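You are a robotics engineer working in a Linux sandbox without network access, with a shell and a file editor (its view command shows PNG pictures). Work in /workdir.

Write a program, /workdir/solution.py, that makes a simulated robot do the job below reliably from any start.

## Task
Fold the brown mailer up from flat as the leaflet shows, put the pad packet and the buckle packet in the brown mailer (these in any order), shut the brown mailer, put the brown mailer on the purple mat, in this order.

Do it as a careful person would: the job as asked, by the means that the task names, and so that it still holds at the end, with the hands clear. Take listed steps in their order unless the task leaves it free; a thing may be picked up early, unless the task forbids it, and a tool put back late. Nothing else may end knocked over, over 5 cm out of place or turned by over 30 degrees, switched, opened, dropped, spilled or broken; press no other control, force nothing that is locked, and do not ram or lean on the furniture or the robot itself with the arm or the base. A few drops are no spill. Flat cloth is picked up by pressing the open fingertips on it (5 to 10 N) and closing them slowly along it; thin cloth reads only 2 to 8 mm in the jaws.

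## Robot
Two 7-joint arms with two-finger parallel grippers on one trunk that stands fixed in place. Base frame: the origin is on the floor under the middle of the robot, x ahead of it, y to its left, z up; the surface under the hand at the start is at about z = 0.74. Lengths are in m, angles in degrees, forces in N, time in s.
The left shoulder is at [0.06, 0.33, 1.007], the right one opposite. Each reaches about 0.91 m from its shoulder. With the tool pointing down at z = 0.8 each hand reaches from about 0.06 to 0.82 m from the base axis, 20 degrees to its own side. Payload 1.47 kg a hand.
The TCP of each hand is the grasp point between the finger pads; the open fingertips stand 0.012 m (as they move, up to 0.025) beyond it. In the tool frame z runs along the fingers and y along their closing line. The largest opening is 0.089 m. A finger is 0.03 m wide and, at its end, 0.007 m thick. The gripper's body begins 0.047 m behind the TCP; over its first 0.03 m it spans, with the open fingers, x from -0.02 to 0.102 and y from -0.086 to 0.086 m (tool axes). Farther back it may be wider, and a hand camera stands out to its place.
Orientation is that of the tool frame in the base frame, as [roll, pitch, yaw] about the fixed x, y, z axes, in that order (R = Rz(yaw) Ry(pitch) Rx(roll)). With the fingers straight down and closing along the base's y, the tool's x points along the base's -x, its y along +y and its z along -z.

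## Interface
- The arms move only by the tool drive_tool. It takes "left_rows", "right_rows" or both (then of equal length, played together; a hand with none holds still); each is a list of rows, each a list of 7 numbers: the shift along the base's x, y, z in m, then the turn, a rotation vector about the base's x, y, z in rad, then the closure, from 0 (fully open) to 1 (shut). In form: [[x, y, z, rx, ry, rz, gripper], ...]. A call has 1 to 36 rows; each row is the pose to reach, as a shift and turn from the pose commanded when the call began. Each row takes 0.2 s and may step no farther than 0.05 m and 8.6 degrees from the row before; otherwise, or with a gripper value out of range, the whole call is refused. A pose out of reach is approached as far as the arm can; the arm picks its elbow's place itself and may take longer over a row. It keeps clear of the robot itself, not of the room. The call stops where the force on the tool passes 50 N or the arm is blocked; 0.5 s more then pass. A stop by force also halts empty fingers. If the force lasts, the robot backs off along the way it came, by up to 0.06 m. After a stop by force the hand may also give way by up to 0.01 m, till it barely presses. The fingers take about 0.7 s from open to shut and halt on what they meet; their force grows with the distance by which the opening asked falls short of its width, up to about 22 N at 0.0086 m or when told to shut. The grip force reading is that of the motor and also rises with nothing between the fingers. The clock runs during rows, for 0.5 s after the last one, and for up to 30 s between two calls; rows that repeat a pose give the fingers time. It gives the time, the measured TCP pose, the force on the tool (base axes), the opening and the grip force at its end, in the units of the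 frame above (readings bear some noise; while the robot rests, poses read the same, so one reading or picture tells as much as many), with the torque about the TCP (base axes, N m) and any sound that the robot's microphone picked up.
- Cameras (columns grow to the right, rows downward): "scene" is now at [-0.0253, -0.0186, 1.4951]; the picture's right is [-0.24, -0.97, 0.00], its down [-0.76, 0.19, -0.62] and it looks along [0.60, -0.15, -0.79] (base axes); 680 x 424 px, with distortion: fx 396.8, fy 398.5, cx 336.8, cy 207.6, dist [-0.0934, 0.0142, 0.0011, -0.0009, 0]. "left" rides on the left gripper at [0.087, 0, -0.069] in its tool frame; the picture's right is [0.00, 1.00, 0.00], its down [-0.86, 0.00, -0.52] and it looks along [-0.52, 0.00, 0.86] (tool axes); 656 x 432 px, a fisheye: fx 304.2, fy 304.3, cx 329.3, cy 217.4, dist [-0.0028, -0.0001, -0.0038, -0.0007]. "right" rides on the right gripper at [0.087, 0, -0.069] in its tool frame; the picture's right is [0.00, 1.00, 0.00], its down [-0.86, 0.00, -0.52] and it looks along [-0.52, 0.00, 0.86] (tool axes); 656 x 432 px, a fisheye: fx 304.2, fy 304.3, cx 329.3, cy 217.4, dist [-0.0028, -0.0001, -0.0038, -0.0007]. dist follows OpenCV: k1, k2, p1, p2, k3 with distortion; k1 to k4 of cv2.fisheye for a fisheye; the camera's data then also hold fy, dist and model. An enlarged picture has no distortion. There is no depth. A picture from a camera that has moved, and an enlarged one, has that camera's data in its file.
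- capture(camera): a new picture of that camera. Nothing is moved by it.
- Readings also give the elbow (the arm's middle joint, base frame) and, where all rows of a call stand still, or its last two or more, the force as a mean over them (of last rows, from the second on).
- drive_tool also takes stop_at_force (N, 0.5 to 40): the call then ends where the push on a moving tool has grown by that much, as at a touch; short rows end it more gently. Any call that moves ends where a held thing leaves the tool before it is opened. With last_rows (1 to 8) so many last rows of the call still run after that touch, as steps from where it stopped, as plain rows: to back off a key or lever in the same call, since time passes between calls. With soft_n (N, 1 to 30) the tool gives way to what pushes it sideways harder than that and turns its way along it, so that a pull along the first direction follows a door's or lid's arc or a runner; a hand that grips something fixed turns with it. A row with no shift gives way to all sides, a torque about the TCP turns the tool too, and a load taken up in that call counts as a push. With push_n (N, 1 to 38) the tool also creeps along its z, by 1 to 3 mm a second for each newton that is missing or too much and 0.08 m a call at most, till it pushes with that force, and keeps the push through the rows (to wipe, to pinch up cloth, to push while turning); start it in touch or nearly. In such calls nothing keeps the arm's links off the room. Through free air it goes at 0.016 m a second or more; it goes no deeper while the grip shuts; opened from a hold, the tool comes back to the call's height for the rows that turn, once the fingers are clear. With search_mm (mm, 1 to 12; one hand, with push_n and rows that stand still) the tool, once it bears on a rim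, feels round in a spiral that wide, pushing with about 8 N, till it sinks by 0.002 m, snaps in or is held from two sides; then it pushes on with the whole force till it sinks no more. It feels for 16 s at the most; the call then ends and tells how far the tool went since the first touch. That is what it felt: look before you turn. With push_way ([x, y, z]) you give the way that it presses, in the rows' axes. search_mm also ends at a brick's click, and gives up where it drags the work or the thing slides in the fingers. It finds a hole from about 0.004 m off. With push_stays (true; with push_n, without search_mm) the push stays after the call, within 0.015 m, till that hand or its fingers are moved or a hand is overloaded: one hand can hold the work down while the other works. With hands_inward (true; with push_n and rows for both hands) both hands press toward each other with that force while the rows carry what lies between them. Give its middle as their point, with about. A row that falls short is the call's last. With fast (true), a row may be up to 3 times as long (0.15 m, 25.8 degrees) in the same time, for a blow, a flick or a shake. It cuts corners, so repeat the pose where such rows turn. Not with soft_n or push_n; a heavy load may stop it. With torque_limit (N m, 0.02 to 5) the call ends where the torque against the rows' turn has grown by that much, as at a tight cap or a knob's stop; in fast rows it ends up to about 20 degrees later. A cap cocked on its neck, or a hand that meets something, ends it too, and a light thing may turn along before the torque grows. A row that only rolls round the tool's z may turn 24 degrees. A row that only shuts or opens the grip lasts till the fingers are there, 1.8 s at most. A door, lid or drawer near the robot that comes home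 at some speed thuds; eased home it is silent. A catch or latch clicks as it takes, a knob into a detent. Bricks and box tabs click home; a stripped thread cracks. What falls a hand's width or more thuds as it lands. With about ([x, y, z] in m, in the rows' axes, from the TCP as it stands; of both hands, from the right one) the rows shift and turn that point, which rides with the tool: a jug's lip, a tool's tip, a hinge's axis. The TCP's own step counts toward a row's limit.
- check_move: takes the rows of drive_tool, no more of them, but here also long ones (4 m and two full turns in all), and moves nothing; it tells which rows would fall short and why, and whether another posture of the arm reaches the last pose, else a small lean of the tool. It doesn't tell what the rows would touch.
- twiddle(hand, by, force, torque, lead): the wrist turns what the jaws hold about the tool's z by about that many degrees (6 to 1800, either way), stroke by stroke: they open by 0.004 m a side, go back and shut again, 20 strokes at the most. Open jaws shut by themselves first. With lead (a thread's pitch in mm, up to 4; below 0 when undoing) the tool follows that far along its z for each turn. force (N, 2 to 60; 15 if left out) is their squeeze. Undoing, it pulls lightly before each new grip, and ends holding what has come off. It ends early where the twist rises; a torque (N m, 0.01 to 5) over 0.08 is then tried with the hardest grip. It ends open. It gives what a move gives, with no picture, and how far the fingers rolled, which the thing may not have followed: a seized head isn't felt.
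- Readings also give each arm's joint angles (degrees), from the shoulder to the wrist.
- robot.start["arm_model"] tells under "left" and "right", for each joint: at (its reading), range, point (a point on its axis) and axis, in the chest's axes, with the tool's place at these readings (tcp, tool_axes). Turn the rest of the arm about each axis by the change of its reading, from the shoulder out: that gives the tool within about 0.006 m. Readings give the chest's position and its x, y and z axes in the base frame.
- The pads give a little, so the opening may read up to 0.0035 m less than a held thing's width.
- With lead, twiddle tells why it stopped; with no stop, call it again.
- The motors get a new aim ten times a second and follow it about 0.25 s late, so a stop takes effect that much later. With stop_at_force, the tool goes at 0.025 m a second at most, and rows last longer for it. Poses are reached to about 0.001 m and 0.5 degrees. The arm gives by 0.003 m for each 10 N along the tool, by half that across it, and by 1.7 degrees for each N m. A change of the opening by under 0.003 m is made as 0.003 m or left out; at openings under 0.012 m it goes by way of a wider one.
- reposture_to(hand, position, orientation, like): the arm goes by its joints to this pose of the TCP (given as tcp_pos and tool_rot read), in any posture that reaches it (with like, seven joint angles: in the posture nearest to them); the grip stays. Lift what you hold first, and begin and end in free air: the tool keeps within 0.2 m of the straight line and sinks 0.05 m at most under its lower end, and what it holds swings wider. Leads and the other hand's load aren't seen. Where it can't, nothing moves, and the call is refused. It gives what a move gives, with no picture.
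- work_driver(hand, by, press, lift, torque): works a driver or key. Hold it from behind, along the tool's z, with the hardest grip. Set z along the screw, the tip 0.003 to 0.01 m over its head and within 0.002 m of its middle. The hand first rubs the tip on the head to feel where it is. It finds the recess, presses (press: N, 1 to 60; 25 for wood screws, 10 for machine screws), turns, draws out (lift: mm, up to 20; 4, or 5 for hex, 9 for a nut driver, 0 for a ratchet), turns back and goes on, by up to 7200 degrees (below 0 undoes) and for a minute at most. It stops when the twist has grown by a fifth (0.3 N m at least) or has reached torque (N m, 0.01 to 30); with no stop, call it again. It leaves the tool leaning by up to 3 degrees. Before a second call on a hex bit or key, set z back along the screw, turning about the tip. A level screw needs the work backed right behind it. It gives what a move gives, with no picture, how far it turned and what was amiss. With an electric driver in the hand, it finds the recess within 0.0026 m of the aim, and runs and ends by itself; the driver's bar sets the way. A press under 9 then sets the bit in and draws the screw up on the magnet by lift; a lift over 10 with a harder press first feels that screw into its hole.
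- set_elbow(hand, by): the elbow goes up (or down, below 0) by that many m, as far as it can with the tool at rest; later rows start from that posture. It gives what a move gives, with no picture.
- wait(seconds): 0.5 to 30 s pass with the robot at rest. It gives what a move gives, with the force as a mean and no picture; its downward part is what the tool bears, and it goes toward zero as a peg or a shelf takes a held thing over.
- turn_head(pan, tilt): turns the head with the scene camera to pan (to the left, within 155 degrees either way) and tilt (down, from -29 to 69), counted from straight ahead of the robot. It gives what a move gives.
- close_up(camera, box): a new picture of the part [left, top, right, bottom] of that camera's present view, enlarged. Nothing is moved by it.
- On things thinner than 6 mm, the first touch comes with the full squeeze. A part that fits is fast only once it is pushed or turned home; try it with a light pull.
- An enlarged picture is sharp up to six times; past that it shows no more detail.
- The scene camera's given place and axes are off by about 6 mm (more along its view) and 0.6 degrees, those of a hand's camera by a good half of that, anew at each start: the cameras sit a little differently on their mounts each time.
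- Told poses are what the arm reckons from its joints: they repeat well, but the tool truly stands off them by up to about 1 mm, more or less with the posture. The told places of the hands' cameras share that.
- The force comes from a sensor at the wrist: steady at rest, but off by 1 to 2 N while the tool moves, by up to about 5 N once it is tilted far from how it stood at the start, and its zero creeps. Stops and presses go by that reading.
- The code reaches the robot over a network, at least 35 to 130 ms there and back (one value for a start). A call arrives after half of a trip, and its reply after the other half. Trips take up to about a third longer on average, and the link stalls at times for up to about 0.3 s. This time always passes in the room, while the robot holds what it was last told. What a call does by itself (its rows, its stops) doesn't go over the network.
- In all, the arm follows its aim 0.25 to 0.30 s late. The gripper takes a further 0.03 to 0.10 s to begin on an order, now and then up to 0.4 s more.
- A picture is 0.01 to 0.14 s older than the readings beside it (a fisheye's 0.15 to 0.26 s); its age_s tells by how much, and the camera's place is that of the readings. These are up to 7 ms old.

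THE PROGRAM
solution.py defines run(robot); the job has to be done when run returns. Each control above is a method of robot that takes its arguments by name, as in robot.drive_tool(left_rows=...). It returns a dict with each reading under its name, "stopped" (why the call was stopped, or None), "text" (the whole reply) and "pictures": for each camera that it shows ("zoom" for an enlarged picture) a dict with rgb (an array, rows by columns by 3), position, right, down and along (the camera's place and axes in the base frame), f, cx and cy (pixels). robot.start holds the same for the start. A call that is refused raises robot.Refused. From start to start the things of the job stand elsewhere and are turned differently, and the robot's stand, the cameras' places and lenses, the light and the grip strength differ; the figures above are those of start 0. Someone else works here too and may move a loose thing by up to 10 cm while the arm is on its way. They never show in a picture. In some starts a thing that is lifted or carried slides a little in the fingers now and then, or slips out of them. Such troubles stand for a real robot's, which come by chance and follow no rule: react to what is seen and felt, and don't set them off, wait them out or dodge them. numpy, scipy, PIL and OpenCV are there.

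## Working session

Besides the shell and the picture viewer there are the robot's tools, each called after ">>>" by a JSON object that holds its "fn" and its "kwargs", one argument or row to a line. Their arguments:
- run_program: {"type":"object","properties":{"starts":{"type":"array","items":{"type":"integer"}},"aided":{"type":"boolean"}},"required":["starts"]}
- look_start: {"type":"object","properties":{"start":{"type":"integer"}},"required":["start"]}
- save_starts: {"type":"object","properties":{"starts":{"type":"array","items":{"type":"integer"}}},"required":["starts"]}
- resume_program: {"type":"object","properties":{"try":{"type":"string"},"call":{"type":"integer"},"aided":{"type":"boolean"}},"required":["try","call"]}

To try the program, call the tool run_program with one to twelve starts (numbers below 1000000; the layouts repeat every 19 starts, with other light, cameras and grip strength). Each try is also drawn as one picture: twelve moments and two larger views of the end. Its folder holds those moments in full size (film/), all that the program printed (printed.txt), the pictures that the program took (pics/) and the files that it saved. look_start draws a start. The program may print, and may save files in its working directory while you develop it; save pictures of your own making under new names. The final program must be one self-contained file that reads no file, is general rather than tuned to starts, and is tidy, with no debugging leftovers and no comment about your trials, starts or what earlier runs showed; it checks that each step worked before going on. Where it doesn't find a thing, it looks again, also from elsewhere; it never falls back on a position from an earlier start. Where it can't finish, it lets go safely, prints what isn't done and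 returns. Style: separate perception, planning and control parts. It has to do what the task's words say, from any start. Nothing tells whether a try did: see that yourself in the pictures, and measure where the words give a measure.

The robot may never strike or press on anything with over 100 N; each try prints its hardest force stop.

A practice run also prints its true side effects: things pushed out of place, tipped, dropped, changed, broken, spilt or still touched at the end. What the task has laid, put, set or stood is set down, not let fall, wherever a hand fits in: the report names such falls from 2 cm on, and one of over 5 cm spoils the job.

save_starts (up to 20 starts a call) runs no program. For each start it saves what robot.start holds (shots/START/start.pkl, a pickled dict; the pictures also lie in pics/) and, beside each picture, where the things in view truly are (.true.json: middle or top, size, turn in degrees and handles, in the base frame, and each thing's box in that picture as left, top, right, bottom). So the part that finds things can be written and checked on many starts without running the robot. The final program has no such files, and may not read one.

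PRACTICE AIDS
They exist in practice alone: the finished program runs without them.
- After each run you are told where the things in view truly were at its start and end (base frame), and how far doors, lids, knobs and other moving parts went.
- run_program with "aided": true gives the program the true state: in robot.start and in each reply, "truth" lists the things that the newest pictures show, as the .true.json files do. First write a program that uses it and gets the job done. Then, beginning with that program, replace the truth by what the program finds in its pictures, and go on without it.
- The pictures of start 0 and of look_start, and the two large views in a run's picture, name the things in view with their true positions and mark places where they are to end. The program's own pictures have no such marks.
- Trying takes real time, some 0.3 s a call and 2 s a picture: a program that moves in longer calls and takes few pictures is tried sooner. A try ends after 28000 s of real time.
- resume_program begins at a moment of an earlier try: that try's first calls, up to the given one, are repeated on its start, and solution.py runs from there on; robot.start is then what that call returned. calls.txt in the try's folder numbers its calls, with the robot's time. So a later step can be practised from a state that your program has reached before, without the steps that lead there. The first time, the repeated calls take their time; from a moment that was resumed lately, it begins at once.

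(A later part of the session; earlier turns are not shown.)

```bash
cd /workdir; ls; ls runs dev; cat dev/lib.py
```

```text
__pycache__
dev
dump.py
geo.py
last.sh
log.sh
ortho.py
pics
runs
shots
solution.py
start0
tile.py
dev:
e1.py
e2.py
e3.py
e4.py
lib.py
mk
r.py
st.py

runs:
002_start1
003_start10
004_start10
005_start10
006_start10
007_start10
008_start10
009_start10
010_start10
011_start10
012_start10
013_start10
014_start10
015_start10
016_start10
import json, time
import numpy as np
from scipy.spatial.transform import Rotation as Rot
np.set_printoptions(precision=1, suppress=True, linewidth=200)
TABLE=0.74
_print=print
def print(*a):
    with open('log.txt','a') as f: _print(*a,file=f)
def rz(a): return Rot.from_euler('z',a,degrees=True).as_matrix()
def rot(axis,a):
    axis=np.asarray(axis,float); return Rot.from_rotvec(axis/np.linalg.norm(axis)*np.radians(a)).as_matrix()
def cosd(a): return np.cos(np.radians(a))
def sind(a): return np.sin(np.radians(a))
def aim(cam,toward=0,lean=0):
    """tool down, camera at azimuth cam, body leaning toward azimuth"""
    return rot([-sind(toward),cosd(toward),0],lean)@rz(cam)@np.diag([1.,-1,-1])
def tip_len(gap):
    y=gap/2-9.0
    return 59.1+61+np.sqrt(55.0**2-y*y)-150.0
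class Pose:
    """tip point (mm, work frame), rotation, gap mm"""
    def __init__(s,p,R,gap): s.p=np.array(p,float); s.R=np.array(R); s.gap=float(gap)
    def but(s,p=None,R=None,gap=None,d=(0,0,0),x=None,y=None,z=None):
        q=np.array(s.p if p is None else p,float)+d
        for i,v in enumerate((x,y,z)):
            if v is not None: q[i]=v
        return Pose(q,s.R if R is None else R,s.gap if gap is None else gap)
def mix(a,b,t):
    w=Rot.from_matrix(b.R@a.R.T).as_rotvec()
    return Pose(a.p+(b.p-a.p)*t,Rot.from_rotvec(w*t).as_matrix()@a.R,a.gap+(b.gap-a.gap)*t)
def ang(a,b): return np.degrees(Rot.from_matrix(b@a.T).magnitude())
H=('left','right')
def v3(v): return ','.join('%.1f'%a for a in v)
SHORT={'front wall':'F','back wall':'B','lid':'lid','tuck flap':'tuck','left front ear':'LFe','left back ear':'LBe','right front ear':'RFe','right back ear':'RBe','left outer wall':'Lo','left wall top':'Lt','left inner wall':'Li','right outer wall':'Ro','right wall top':'Rt','right inner wall':'Ri','left lid wing':'Lw','right lid wing':'Rw'}
class Bot:
    def __init__(s,robot):
        s.r=robot; s.last=robot.start; s.n=0
        s.o=np.array([0,0,TABLE]); s.W=np.eye(3); s.cmd={}; s.things={}
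        s.note(robot.start)
        for h in H: s.sync(h,s.last[h+'_finger_gap']*1000)
    def note(s,r):
        for t in r.get('truth') or []: s.things[t['name']]=t
    def call(s,name,**k):
        r=getattr(s.r,name)(**k); s.n+=1; s.note(r)
        if 'left_tcp_pos' in r: s.last=r
        s.reply=r
        return r
    def frame(s,x,y,yaw): s.o=np.array([x,y,TABLE]); s.W=rz(yaw)
    def true_frame(s):
        T={t['name']:t for t in getattr(s,'reply',s.last)['truth']}
        c=np.array(T['brown mailer']['centre'][:2]);y=np.radians(T['brown mailer']['yaw'])
        piv={'front wall':(0,-51.5),'back wall':(0,51.5),'left outer wall':(-88.2,0),'right outer wall':(88.2,0)}
        flat={'lid':(0,108.3),'tuck flap':(0,208.1),'left wall top':(-145.3,0),'right wall top':(145.3,0),'left inner wall':(-152,0),'right inner wall':(152,0),'left lid wing':(-77,156.7),'right lid wing':(77,156.7)}
        A=[(0,0)];B=[c]
        for n,t in T.items():
            k=n[13:]
            if k in piv: A.append(piv[k]);B.append(t['pivot'][:2])
            if k in flat and t['pivot'][2]<0.7445: A.append(flat[k]);B.append(t['pivot'][:2])
        A=np.array(A)/1000;B=np.array(B);a=A-A.mean(0);b=B-B.mean(0)
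        w=0.0033
        y=np.arctan2((a[:,0]*b[:,1]-a[:,1]*b[:,0]).sum()+w*np.sin(y),(a*b).sum()+w*np.cos(y))
        c=B.mean(0)-rz(np.degrees(y))[:2,:2]@A.mean(0)
        s.frame(c[0],c[1],np.degrees(y)); print('frame %.4f %.4f %.2f'%(c[0],c[1],np.degrees(y)))
    def meas_tcp(s,h): return np.array(s.last[h+'_tcp_pos']),Rot.from_euler('xyz',s.last[h+'_tool_rot'],degrees=True).as_matrix()
    def sync(s,h,gap=None):
        p,R=s.meas_tcp(h); s.cmd[h]=(p,R,s.cmd[h][2] if gap is None else gap)
    def to_tcp(s,q):
        R=s.W@q.R; return s.o+s.W@q.p/1000-R[:,2]*tip_len(q.gap)/1000,R,q.gap
    def from_tcp(s,p,R,g): return Pose(s.W.T@((p-s.o)*1000+R[:,2]*tip_len(g)),s.W.T@R,g)
    def at(s,h): return s.from_tcp(*s.cmd[h])
    def meas(s,h): return s.from_tcp(*s.meas_tcp(h),s.last[h+'_finger_gap']*1000)
    def force(s,h): return s.W.T@np.array(s.last[h+'_ft_force'])
    def rows(s,h,poses):
        p0,R0,_=s.cmd[h]; out=[]
        for q in poses:
            p,R,g=s.to_tcp(q)
            out.append([*map(float,p-p0),*map(float,Rot.from_matrix(R@R0.T).as_rotvec()),float(np.clip(1-g/88.9,0,1))])
        return out
    def dense(s,paths,step,turn):
        n=max(len(v) for v in paths.values()); out={h:[] for h in paths}; cur={h:s.at(h) for h in paths}
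        for i in range(n):
            tg={h:v[min(i,len(v)-1)] for h,v in paths.items()}
            k=max(max(np.linalg.norm(tg[h].p-cur[h].p)/step,ang(cur[h].R,tg[h].R)/turn,abs(tg[h].gap-cur[h].gap)/25) for h in paths)
            k=max(1,int(np.ceil(k-1e-6)))
            for h in paths: out[h]+=[mix(cur[h],tg[h],(j+1)/k) for j in range(k)]
            cur=tg
        return out
    def go(s,step=35,turn=8,opts={},**paths):
        paths={h:(v if isinstance(v,list) else [v]) for h,v in paths.items()}
        D=s.dense(paths,step,turn); n=len(next(iter(D.values()))); i=0
        while i<n:
            j=i+1
            while j<min(n,i+36) and all(ang(s.at(h).R,D[h][j].R)<170 for h in D): j+=1
            r=s.call('drive_tool',**{h+'_rows':s.rows(h,D[h][i:j]) for h in D},**opts)
            snd=[l for l in r['text'].split('\n') if 'sound' in l or 'heard' in l or 'click' in l]
            if snd: print('   #%d'%s.n,snd)
            if r['stopped']:
                if 'stop_at_force' not in opts: print('   #%d STOPPED'%s.n,r['stopped'])
                for h in D:
                    if 'row\'s line' in r['text']:
                        pts=[s.at(h)]+D[h][i:j]; m=s.meas_tcp(h)[0]
                        c=[mix(a,b,t) for a,b in zip(pts,pts[1:]) for t in np.linspace(0,1,41)]
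                        s.cmd[h]=min((s.to_tcp(q) for q in c),key=lambda q:np.linalg.norm(q[0]-m))
                    else: s.sync(h,D[h][j-1].gap)
                return False
            for h in D: s.cmd[h]=s.to_tcp(D[h][j-1])
            with open('cal.jsonl','a') as f:
                for h in H: f.write(json.dumps([s.n,h,s.cmd[h][0].tolist(),s.cmd[h][1].tolist()]+[s.last[h+k] for k in ('_tcp_pos','_tool_rot','_ft_force','_torque','_joint angles')])+'\n')
            for h in D:
                e=np.linalg.norm(s.meas_tcp(h)[0]-s.cmd[h][0])*1000
                if e>15 or ang(s.meas_tcp(h)[1],s.cmd[h][1])>4: print('   #%d LAG'%s.n,h,e,ang(s.meas_tcp(h)[1],s.cmd[h][1]))
            i=j
        return True
    def touch(s,h,d,f=3,step=2):
        return not s.go(step=step,opts={'stop_at_force':f},**{h:s.at(h).but(d=d)})
    def jump(s,h,q,like=None):
        p,R,g=s.to_tcp(q)
        k={} if like is None else {'like':list(like)}
        s.call('reposture_to',hand=h,position=list(map(float,p)),orientation=list(map(float,Rot.from_matrix(R).as_euler('xyz',degrees=True))),**k); s.sync(h)
    def state(s,tag=''):
        T={t['name']:t for t in getattr(s,'reply',s.last).get('truth') or []}
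        o=' '.join('%s=%.0f'%(v,T['brown mailer '+k]['now']) for k,v in SHORT.items() if 'brown mailer '+k in T and abs(T['brown mailer '+k]['now'])>0.7)
        if 'brown mailer' in T:
            m=T['brown mailer']; o+=' | box %s yaw %.0f tilt %.0f'%(v3(s.W.T@(np.array(m['centre'])-s.o)*1000),m['yaw'],m['tilt'])
        print('#%d %s: %s'%(s.n,tag,o))
    def show(s,h,tag='',J=False):
        m=s.meas(h); print('#%d %s %s cmd %s meas %s g %.1f F %s'%(s.n,tag,h[0],v3(s.at(h).p),v3(m.p),m.gap,v3(s.force(h))),'J '+','.join('%.0f'%a for a in s.last[h+'_joint angles']) if J else '')
    def snap(s,c=(0,20,30),half=210):
        pic=getattr(s,'scene',None) or s.r.start.get('pictures',{}).get('scene') or s.call('capture',camera='scene')['pictures']['scene']
        s.scene=pic
        d=s.o+s.W@np.array(c)/1000-pic['position']; z=d@pic['along']
        u=pic['f']*(d@pic['right'])/z+pic['cx']; v=pic['f']*(d@pic['down'])/z+pic['cy']; w=pic['f']*half/1000/z
        return s.call('close_up',camera='scene',box=[int(u-w),int(v-w*.62),int(u+w),int(v+w*.62)])
def span(a,c,cam):
    """pad tip edges at points a and c; camera toward azimuth cam"""
    a=np.array(a,float);c=np.array(c,float);y=c-a;g=np.linalg.norm(y);y/=g
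    x=np.array([cosd(cam),sind(cam),0.]);x-=y*(x@y);x/=np.linalg.norm(x);z=np.cross(x,y)
    if z[2]>0: y=-y;z=-z
    return Pose((a+c)/2,np.stack([x,y,z],1),g)

X,Y,Z=np.eye(3)
def support(R,n,gap=0):
    m=R.T@n
    return 12*abs(m[0])+(6+gap/2)*abs(m[1])+3*np.hypot(m[0],m[2])-3*m[2]
def against(hinge,e0,n0,R,r,a):
    e=e0*cosd(a)+n0*sind(a); n=n0*cosd(a)-e0*sind(a)
    return Pose(np.array(hinge)+r*e-n*(1.5+support(R,n)),R,0)
def hold(b,h,q,force):
    q=q.but(d=(0,0,support(q.R,-Z,q.gap)))
    b.go(**{h:[q.but(d=(0,0,25)),q.but(d=(0,0,6)),q.but(d=(0,0,1)),q.but(d=(0,0,-3))]})
    for k in range(3):
        F=b.force(h); dz=np.clip((force-F[2])/2.2,-3,5)
        lat=F[:2]*(1+dz/max(F[2]/2.2,2))/2.0
        if abs(dz)<1 and np.hypot(*F[:2])<2: break
        b.go(**{h:[b.at(h).but(d=(*lat,-dz))]*2})
    b.show(h,'hold',1)
def unhold(b,h,up=30):
    m=b.meas(h); b.go(**{h:[b.at(h).but(p=m.p),b.at(h).but(p=m.p+Z*4),b.at(h).but(p=m.p+Z*up)]})
```

```bash
cd /workdir; cat dev/st.py; cat dev/r.py; cat dev/mk; cat ortho.py; cat dump.py; cat last.sh log.sh
```

```text
def drag(b,x,y,yaw):
    q=Pose((0,10,3),aim(-110),88)
    hold(b,'right',q,10)
    q=b.at('right'); b.frame(x,y,yaw); b.go(right=q,step=10,turn=4); b.show('right','drag'); unhold(b,'right'); b.state(); b.true_frame()
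def peel_front(b):
    x=32
    def S(a,slack,press):
        edge=np.array([x,-51.5-57*cosd(a),57*sind(a)-0.6]); foot=np.array([x,-29,3.])
        q=span(foot,edge,180); lean=max(0,-q.R[1,2])
        return q.but(d=(0,0,6*lean-press),gap=q.gap+slack)
    b.go(right=[S(0,7,-30),S(0,7,-6)])
    b.go(right=[S(0,7,9)]*2,step=4); b.show('right','down',1)
    b.go(right=[S(0,2,9),S(0,-3,9)]+[S(0,-7,9)]*2); b.show('right','squeeze'); print(b.last['right_grip_force'])
    b.go(right=[S(a,-7,9) for a in (2,4,7,10,14,18)]); b.show('right'); b.state(b.last['right_grip_force'])
    b.go(right=[S(a,-7,9) for a in range(24,61,6)]); b.show('right',J=1); b.state(b.last['right_grip_force'])
    b.go(right=[S(60,-4,4),S(55,10,0),S(50,12,-10),S(30,6,-60)]); b.state('rel')
def fold_front(b):
    R=aim(180,-50,40)
    def P(a,r): return against((15,-51.5,1.5),-Y,Z,R,r,a)
    b.go(right=[Pose((15,-125,60),R,0)]); b.show('right',J=1)
    b.jump('left',Pose((-50,25,120),aim(0,180,50),88.9),like=[40,20,-20,100,0,60,-60]); b.show('left',J=1)
    hold(b,'left',Pose((-35,25,3),aim(0,180,50),24),20); b.true_frame()
    b.go(right=[Pose((15,-125,14),R,0),P(30,48),P(45,46)]+[P(a,46) for a in range(60,136,15)]+[P(142,46),P(148,46),P(153,46)],step=15); b.show('right',J=1); b.state()
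    b.call('wait',seconds=4); b.show('right'); b.state()
    b.go(right=[P(a,46) for a in (130,105,80)]+[Pose((15,-90,90),R,0)]); b.state('rel')
def peel_lid(b):
    x=0
    def S(a,r,dz=0):
        c=np.array([x,51.5+r*cosd(a),r*sind(a)+dz]); return span(c,c+70*np.array([0,-cosd(4.5),sind(4.5)]),180)
    b.go(right=[Pose((80,-60,110),aim(180,0,30),70),Pose((80,150,80),aim(180,0,10),70),S(0,213,30),S(0,213,5)]); b.show('right',J=1)
    b.go(right=[S(0,213,-1.5)]*2+[S(0,209,-1.5),S(0,205,-1.5),S(0,205,-1.5)],step=4); b.show('right','edge')
    b.go(right=[S(a,205,-1) for a in (.5,1,2,3,5,7,10)]); b.show('right'); b.state()
    b.go(right=[S(a,205,-1) for a in range(14,41,4)]); b.show('right'); b.state()
    b.go(right=[S(a,205,-1-(a-40)*.35) for a in range(45,96,5)]); b.show('right'); b.state()
    b.go(right=[S(a,205,-20) for a in range(85,50,-10)]+[S(45,230,0),S(50,230,40)]); b.state('rel')
def fold_back(b):
    unhold(b,'left',40)
    hold(b,'left',Pose((-160,0,3),aim(0,180,45),70),20); b.true_frame()
    def P(a,r,lean=0): return against((10,51.5,1.5),Y,Z,aim(180,90,lean),r,a)
    b.go(right=[P(40,250),P(38,215),P(50,198)]+[P(a,195) for a in range(60,131,10)]); b.show('right',J=1); b.state()
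    b.go(right=[P(131,150,8),P(131,50,8)],step=20); b.show('right',J=1); b.state()
    b.go(right=[P(a,48,8) for a in (136,142,148,153)]); b.show('right'); b.state()
    b.call('wait',seconds=4); b.show('right'); b.state()
    b.go(right=[P(131,50,8),P(130,150,8),P(130,195)]+[P(a,195) for a in (120,110,100,90,80)]+[P(78,240)]); b.state('rel')
def run(robot):
    b=Bot(robot); b.true_frame()
    drag(b,0.48,0.0,-90)
    peel_front(b); b.true_frame()
    if b.things['brown mailer front wall']['now']<15: return
    fold_front(b); b.true_frame()
    peel_lid(b)
    if b.things['brown mailer back wall']['now']<15: return
    fold_back(b)
    b.snap()
#!/bin/bash
cd /workdir/dev; cat lib.py "$@" > ../solution.py; python3 -m py_compile ../solution.py
import json,numpy as np,cv2
def load(p):
    d=json.load(open(p.replace('.png','.json')))
    d={k:(np.array(v) if isinstance(v,list) else v) for k,v in d.items()}
    d['rgb']=cv2.imread(p)[:,:,::-1].copy()
    return d
def project(pic,P):
    d=np.asarray(P,float)-pic['position']
    x,y,z=d@pic['right'],d@pic['down'],d@pic['along']
    m=pic.get('model')
    if m=='fisheye':
        r=np.hypot(x,y)+1e-12;t=np.arctan2(r,z);k=pic['dist']
        s=t*(1+k[0]*t**2+k[1]*t**4+k[2]*t**6+k[3]*t**8)/r
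        u,v=x*s,y*s
    else:
        u,v=x/z,y/z
        if m=='radial':
            k1,k2,p1,p2,k3=pic['dist'];r2=u*u+v*v;s=1+k1*r2+k2*r2**2+k3*r2**3
            u,v=u*s+2*p1*u*v+p2*(r2+2*u*u),v*s+p1*(r2+2*v*v)+2*p2*u*v
    return np.stack([pic['f']*u+pic['cx'],pic.get('fy',pic['f'])*v+pic['cy']],-1)
def ortho(pic,c,yaw,xr,yr,res,z=0.743):
    xs=np.arange(xr[0],xr[1],res);ys=np.arange(yr[1],yr[0],-res)
    X,Y=np.meshgrid(xs,ys);a=np.radians(yaw)
    P=np.stack([c[0]+X*np.cos(a)-Y*np.sin(a),c[1]+X*np.sin(a)+Y*np.cos(a),X*0+z],-1)
    uv=project(pic,P).astype(np.float32)
    return cv2.remap(pic['rgb'],uv[...,0],uv[...,1],cv2.INTER_CUBIC)
if __name__=='__main__':
    p=load('runs/002_start1/pics/008_zoom.png')
    res=1/3000
    im=ortho(p,(0.477,-0.129),-97.3,(-.23,.23),(-.13,.28),res)
    for x in np.arange(-.22,.23,.02):
        u=int((x+.23)/res);cv2.line(im,(u,0),(u,im.shape[0]),(255,255,255),1);cv2.putText(im,str(round(x*1000)),(u+2,12),0,.4,(255,255,0))
    for y in np.arange(-.12,.28,.02):
        v=int((.28-y)/res);cv2.line(im,(0,v),(im.shape[1],v),(255,255,255),1);cv2.putText(im,str(round(y*1000)),(2,v-2),0,.4,(255,255,0))
    im0=ortho(p,(0.477,-0.129),-97.3,(-.23,.23),(-.13,.28),res)
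    cv2.imwrite('pics/t.png',cv2.addWeighted(im,.5,im0,.5,0)[:,:,::-1])
import json,pickle
for i in range(19):
    T={}
    for c in ['scene','left','right']:
        for t in json.load(open(f'shots/{i}/pics/000_{c}.true.json'))['things']:
            T[t['name']]=t
    d=pickle.load(open(f'shots/{i}/start.pkl','rb'))
    print(i,'L',d['left_tcp_pos'],'R',d['right_tcp_pos'],d['chest position'],d['head pan, tilt'])
    for n in ['brown mailer','brown mailer inside','pad packet','buckle packet','purple mat']:
        t=T.get(n)
        if t: print('    ',n,t.get('centre',t.get('top')),t['size'],t['yaw'],t.get('foot_top_z'))
    if i in(0,1):
        for n,t in T.items(): print('       ',{k:v for k,v in t.items() if k!='box'})
    print('     n',len(T))
#!/bin/bash
# usage: last.sh cols scale [glob] [run]
cd /workdir; d=${4:-$(ls -d runs/* | tail -1)}; python3 tile.py pics/t.png $1 $2 $(ls $d/pics/${3:-*}.png | grep -v '/000_'); echo $d
#!/bin/bash
cd /workdir; d=${1:-$(ls -d runs/* | tail -1)}; cat $(find $d -name log.txt)
```

View /workdir/start0/pics/000_scene.png

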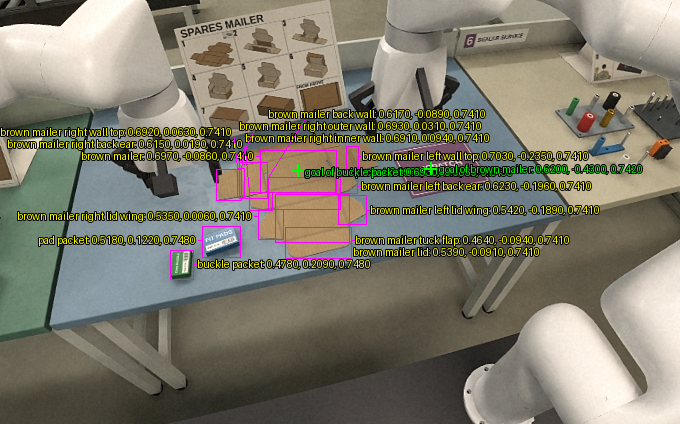

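```bash
cd /workdir; ls pics runs/002_start1/pics runs/015_start10 runs/015_start10/*; python3 dump.py | grep -v "^        {" | head -130
```

```text
runs/015_start10/calls.txt
runs/015_start10/film.png
runs/015_start10/log.txt
runs/015_start10/printed.txt
runs/015_start10/solution.py

pics:
scenes_0.png
scenes_12.png
scenes_18.png
scenes_6.png
t.png
t2.png

runs/002_start1/pics:
000_left.json
000_left.png
000_right.json
000_right.png
000_scene.json
000_scene.png
001_zoom.json
001_zoom.png
002_zoom.json
002_zoom.png
003_zoom.json
003_zoom.png
004_zoom.json
004_zoom.png
005_zoom.json
005_zoom.png
006_zoom.json
006_zoom.png
007_zoom.json
007_zoom.png
008_zoom.json
008_zoom.png
009_zoom.json
009_zoom.png
010_zoom.json
010_zoom.png

runs/015_start10:
calls.txt
film
film.png
log.txt
printed.txt
solution.py

runs/015_start10/film:
00_36s.png
01_42s.png
02_56s.png
03_64s.png
04_69s.png
05_83s.png
06_97s.png
07_112s.png
08_126s.png
09_139s.png
10_172s.png
11_174s.png
0 L [0.4472, 0.1176, 1.0314] R [0.4383, -0.2342, 1.0704] [0.0002, -0.0, 1.007] [-13.7, 51.8]
     brown mailer [0.697, -0.086, 0.741] [0.176, 0.103, 0.003] 92.0 [0.74, 0.743]
     brown mailer inside [0.693, -0.086, 0.743] [0.132, 0.076] 92.0 None
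     pad packet [0.518, 0.122, 0.748] [0.075, 0.048, 0.017] -80.0 [0.74, 0.757]
     buckle packet [0.478, 0.209, 0.748] [0.06, 0.04, 0.016] -5.0 [0.74, 0.756]
     purple mat [0.62, -0.45, 0.742] [0.22, 0.17] -90.0 None
     n 16
1 L [0.4862, 0.6212, 0.9843] R [0.5629, -0.2752, 0.9903] [-0.0001, 0.0, 1.0069] [-9.9, 50.8]
     brown mailer [0.477, -0.129, 0.741] [0.176, 0.103, 0.003] -97.0 [0.74, 0.743]
     brown mailer inside [0.481, -0.129, 0.743] [0.132, 0.076] -97.0 None
     pad packet [0.698, 0.091, 0.748] [0.075, 0.048, 0.017] 61.0 [0.74, 0.757]
     buckle packet [0.773, 0.2, 0.748] [0.06, 0.04, 0.016] 101.0 [0.74, 0.756]
     purple mat [0.57, -0.45, 0.742] [0.22, 0.17] -90.0 None
     n 16
2 L [0.3025, 0.6489, 1.0052] R [0.4556, -0.0823, 1.0183] [-0.0001, 0.0, 1.0071] [2.7, 50.7]
     brown mailer [0.537, 0.06, 0.741] [0.176, 0.103, 0.003] -57.0 [0.74, 0.743]
     brown mailer inside [0.541, 0.062, 0.743] [0.132, 0.076] -57.0 None
     pad packet [0.519, 0.338, 0.748] [0.075, 0.048, 0.017] -155.0 [0.74, 0.757]
     buckle packet [0.717, 0.36, 0.748] [0.06, 0.04, 0.016] 37.0 [0.74, 0.756]
     purple mat [0.62, -0.3, 0.742] [0.22, 0.17] -90.0 None
     n 16
3 L [0.4434, 0.1308, 1.043] R [0.4323, -0.166, 1.0399] [-0.0001, -0.0002, 1.0071] [-2.5, 52.2]
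     brown mailer [0.482, -0.086, 0.742] [0.176, 0.103, 0.003] -94.0 [0.74, 0.743]
     brown mailer inside [0.486, -0.086, 0.743] [0.132, 0.076] -94.0 None
     pad packet [0.478, 0.319, 0.748] [0.075, 0.048, 0.017] -126.0 [0.74, 0.757]
     buckle packet [0.668, 0.158, 0.748] [0.06, 0.04, 0.016] -56.0 [0.74, 0.756]
     purple mat [0.57, -0.4, 0.742] [0.22, 0.17] -90.0 None
     n 16
4 L [0.3801, 0.0958, 1.0741] R [0.5856, -0.2381, 0.9963] [-0.0, 0.0, 1.0071] [-11.9, 41.5]
     brown mailer [0.525, -0.103, 0.741] [0.176, 0.103, 0.003] -46.0 [0.74, 0.743]
     brown mailer inside [0.528, -0.1, 0.743] [0.132, 0.076] -46.0 None
     pad packet [0.503, 0.155, 0.748] [0.075, 0.048, 0.017] -36.0 [0.74, 0.757]
     buckle packet [0.703, 0.331, 0.748] [0.06, 0.04, 0.016] 149.0 [0.74, 0.756]
     purple mat [0.57, -0.4, 0.742] [0.22, 0.17] -90.0 None
     n 16
5 L [0.4289, 0.1737, 1.0369] R [0.4224, -0.1881, 1.0121] [-0.0, 0.0002, 1.0071] [-11.4, 55.9]
     brown mailer [0.467, -0.047, 0.741] [0.176, 0.103, 0.003] -136.0 [0.74, 0.743]
     brown mailer inside [0.47, -0.05, 0.743] [0.132, 0.076] -136.0 None
     pad packet [0.531, 0.221, 0.748] [0.075, 0.048, 0.017] -171.0 [0.74, 0.757]
     buckle packet [0.381, 0.162, 0.748] [0.06, 0.04, 0.016] -89.0 [0.74, 0.756]
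     purple mat [0.52, -0.4, 0.742] [0.22, 0.17] -90.0 None
     n 16
6 L [0.408, 0.2194, 1.0832] R [0.4453, -0.1252, 1.0048] [-0.0002, 0.0, 1.0068] [-4.3, 55.0]
     brown mailer [0.514, 0.032, 0.741] [0.176, 0.103, 0.003] -69.0 [0.74, 0.743]
     brown mailer inside [0.518, 0.033, 0.743] [0.132, 0.076] -69.0 None
     pad packet [0.437, 0.315, 0.748] [0.075, 0.048, 0.017] -147.0 [0.74, 0.757]
     buckle packet [0.588, 0.302, 0.748] [0.06, 0.04, 0.016] -27.0 [0.74, 0.756]
     purple mat [0.57, -0.35, 0.742] [0.22, 0.17] -90.0 None
     n 16
7 L [0.4507, 0.6676, 1.0314] R [0.4349, -0.1597, 0.9944] [0.0001, 0.0, 1.007] [-7.0, 48.4]
     brown mailer [0.567, -0.083, 0.741] [0.176, 0.103, 0.003] -63.0 [0.74, 0.743]
     brown mailer inside [0.571, -0.081, 0.743] [0.132, 0.076] -63.0 None
     pad packet [0.835, 0.209, 0.748] [0.075, 0.048, 0.017] -152.0 [0.74, 0.757]
     buckle packet [0.601, 0.33, 0.748] [0.06, 0.04, 0.016] -140.0 [0.74, 0.756]
     purple mat [0.62, -0.45, 0.742] [0.22, 0.17] -90.0 None
     n 16
8 L [0.4586, 0.0627, 0.9871] R [0.4877, -0.3369, 0.9775] [0.0002, -0.0001, 1.0072] [-25.0, 54.6]
     brown mailer [0.43, -0.156, 0.742] [0.176, 0.103, 0.003] -60.0 [0.74, 0.743]
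     brown mailer inside [0.434, -0.154, 0.743] [0.132, 0.076] -60.0 None
     pad packet [0.345, 0.15, 0.748] [0.075, 0.048, 0.017] 4.0 [0.74, 0.757]
     buckle packet [0.55, 0.197, 0.748] [0.06, 0.04, 0.016] -36.0 [0.74, 0.756]
     purple mat [0.47, -0.45, 0.742] [0.22, 0.17] -90.0 None
     n 16
9 L [0.4289, 0.1738, 1.0483] R [0.4093, -0.2158, 1.0485] [0.0001, 0.0002, 1.007] [-12.9, 60.0]
     brown mailer [0.458, -0.076, 0.741] [0.176, 0.103, 0.003] -19.0 [0.74, 0.743]
     brown mailer inside [0.46, -0.072, 0.743] [0.132, 0.076] -19.0 None
     pad packet [0.355, 0.307, 0.748] [0.075, 0.048, 0.017] 22.0 [0.74, 0.757]
     buckle packet [0.64, 0.28, 0.748] [0.06, 0.04, 0.016] 134.0 [0.74, 0.756]
     purple mat [0.47, -0.35, 0.742] [0.22, 0.17] -90.0 None
     n 16
10 L [0.3136, 0.6401, 0.9884] R [0.4469, -0.1195, 0.9859] [-0.0001, 0.0001, 1.007] [-5.4, 52.3]
     brown mailer [0.483, 0.019, 0.741] [0.176, 0.103, 0.003] -103.0 [0.74, 0.743]
     brown mailer inside [0.486, 0.018, 0.743] [0.132, 0.076] -103.0 None
     pad packet [0.728, 0.32, 0.748] [0.075, 0.048, 0.017] -75.0 [0.74, 0.757]
     buckle packet [0.71, 0.427, 0.748] [0.06, 0.04, 0.016] -177.0 [0.74, 0.756]
     purple mat [0.57, -0.35, 0.742] [0.22, 0.17] -90.0 None
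     n 16
11 L [0.4275, 0.1783, 1.063] R [0.3699, -0.129, 1.0766] [0.0001, -0.0001, 1.007] [-0.9, 54.3]
     brown mailer [0.52, -0.035, 0.741] [0.176, 0.103, 0.003] -118.0 [0.74, 0.743]
     brown mailer inside [0.523, -0.037, 0.743] [0.132, 0.076] -118.0 None
     pad packet [0.529, 0.342, 0.748] [0.075, 0.048, 0.017] 41.0 [0.74, 0.757]
     buckle packet [0.42, 0.247, 0.748] [0.06, 0.04, 0.016] -129.0 [0.74, 0.756]
     purple mat [0.57, -0.35, 0.742] [0.22, 0.17] -90.0 None
     n 16
12 L [0.4382, 0.2543, 0.9925] R [0.3821, -0.0868, 1.0583] [0.0, -0.0001, 1.0071] [-9.0, 51.8]
     brown mailer [0.617, 0.097, 0.741] [0.176, 0.103, 0.003] -151.0 [0.74, 0.743]
     brown mailer inside [0.619, 0.094, 0.743] [0.132, 0.076] -151.0 None
     pad packet [0.526, 0.332, 0.748] [0.075, 0.048, 0.017] 158.0 [0.74, 0.757]
     buckle packet [0.775, 0.319, 0.748] [0.06, 0.04, 0.016] -137.0 [0.74, 0.756]
     purple mat [0.62, -0.4, 0.742] [0.22, 0.17] -90.0 None
     n 16
13 L [0.4565, 0.6604, 0.9763] R [0.5033, -0.207, 0.9853] [0.0, -0.0, 1.0069] [-17.7, 57.4]
     brown mailer [0.478, -0.043, 0.741] [0.176, 0.103, 0.003] -170.0 [0.74, 0.743]
     brown mailer inside [0.479, -0.047, 0.743] [0.132, 0.076] -170.0 None
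     pad packet [0.414, 0.207, 0.748] [0.075, 0.048, 0.017] -100.0 [0.74, 0.757]
     buckle packet [0.575, 0.192, 0.748] [0.06, 0.04, 0.016] -61.0 [0.74, 0.756]
     purple mat [0.52, -0.45, 0.742] [0.22, 0.17] -90.0 None
     n 16
14 L [0.4357, 0.156, 1.0682] R [0.4777, -0.239, 1.0138] [-0.0, 0.0, 1.0071] [-9.2, 50.5]
     brown mailer [0.576, -0.029, 0.742] [0.176, 0.103, 0.003] -134.0 [0.74, 0.744]
     brown mailer inside [0.579, -0.032, 0.744] [0.132, 0.076] -134.0 None
     pad packet [0.738, 0.236, 0.748] [0.075, 0.048, 0.017] 176.0 [0.74, 0.757]
     buckle packet [0.584, 0.221, 0.748] [0.06, 0.04, 0.016] -37.0 [0.74, 0.756]
     purple mat [0.57, -0.35, 0.742] [0.22, 0.17] -90.0 None
     n 16
15 L [0.4463, 0.6729, 1.0289] R [0.5133, -0.1791, 0.9811] [0.0001, -0.0, 1.0069] [-7.8, 53.0]
     brown mailer [0.533, -0.028, 0.741] [0.176, 0.103, 0.003] -179.0 [0.74, 0.743]
     brown mailer inside [0.533, -0.032, 0.743] [0.132, 0.076] -179.0 None
     pad packet [0.62, 0.221, 0.748] [0.075, 0.048, 0.017] -102.0 [0.74, 0.757]
     buckle packet [0.448, 0.176, 0.748] [0.06, 0.04, 0.016] -33.0 [0.74, 0.756]
     purple mat [0.52, -0.4, 0.742] [0.22, 0.17] -90.0 None
     n 16
16 L [0.3919, 0.2471, 1.0823] R [0.444, -0.1295, 1.0517] [-0.0001, -0.0, 1.0069] [2.8, 52.8]
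     brown mailer [0.539, 0.054, 0.741] [0.176, 0.103, 0.003] -46.0 [0.74, 0.743]
     brown mailer inside [0.542, 0.057, 0.743] [0.132, 0.076] -46.0 None
     pad packet [0.469, 0.433, 0.748] [0.075, 0.048, 0.017] -47.0 [0.74, 0.757]
     buckle packet [0.477, 0.309, 0.748] [0.06, 0.04, 0.016] -40.0 [0.74, 0.756]
     purple mat [0.57, -0.3, 0.742] [0.22, 0.17] -90.0 None
     n 16
17 L [0.4348, 0.2487, 1.0168] R [0.4384, -0.1483, 1.0334] [0.0001, 0.0002, 1.0072] [-9.9, 60.0]
     brown mailer [0.422, 0.023, 0.741] [0.176, 0.103, 0.003] -113.0 [0.74, 0.743]
     brown mailer inside [0.426, 0.022, 0.743] [0.132, 0.076] -113.0 None
     pad packet [0.326, 0.306, 0.748] [0.075, 0.048, 0.017] 27.0 [0.74, 0.757]
     buckle packet [0.641, 0.149, 0.748] [0.06, 0.04, 0.016] -164.0 [0.74, 0.756]
     purple mat [0.47, -0.4, 0.742] [0.22, 0.17] -90.0 None
     n 16
18 L [0.4328, 0.1642, 1.0329] R [0.417, -0.1994, 1.0707] [0.0001, -0.0, 1.0068] [-16.0, 50.4]
     brown mailer [0.606, -0.087, 0.741] [0.176, 0.103, 0.003] 136.0 [0.74, 0.743]
     brown mailer inside [0.603, -0.09, 0.743] [0.132, 0.076] 136.0 None
     pad packet [0.736, 0.1, 0.748] [0.075, 0.048, 0.017] 164.0 [0.74, 0.757]
```

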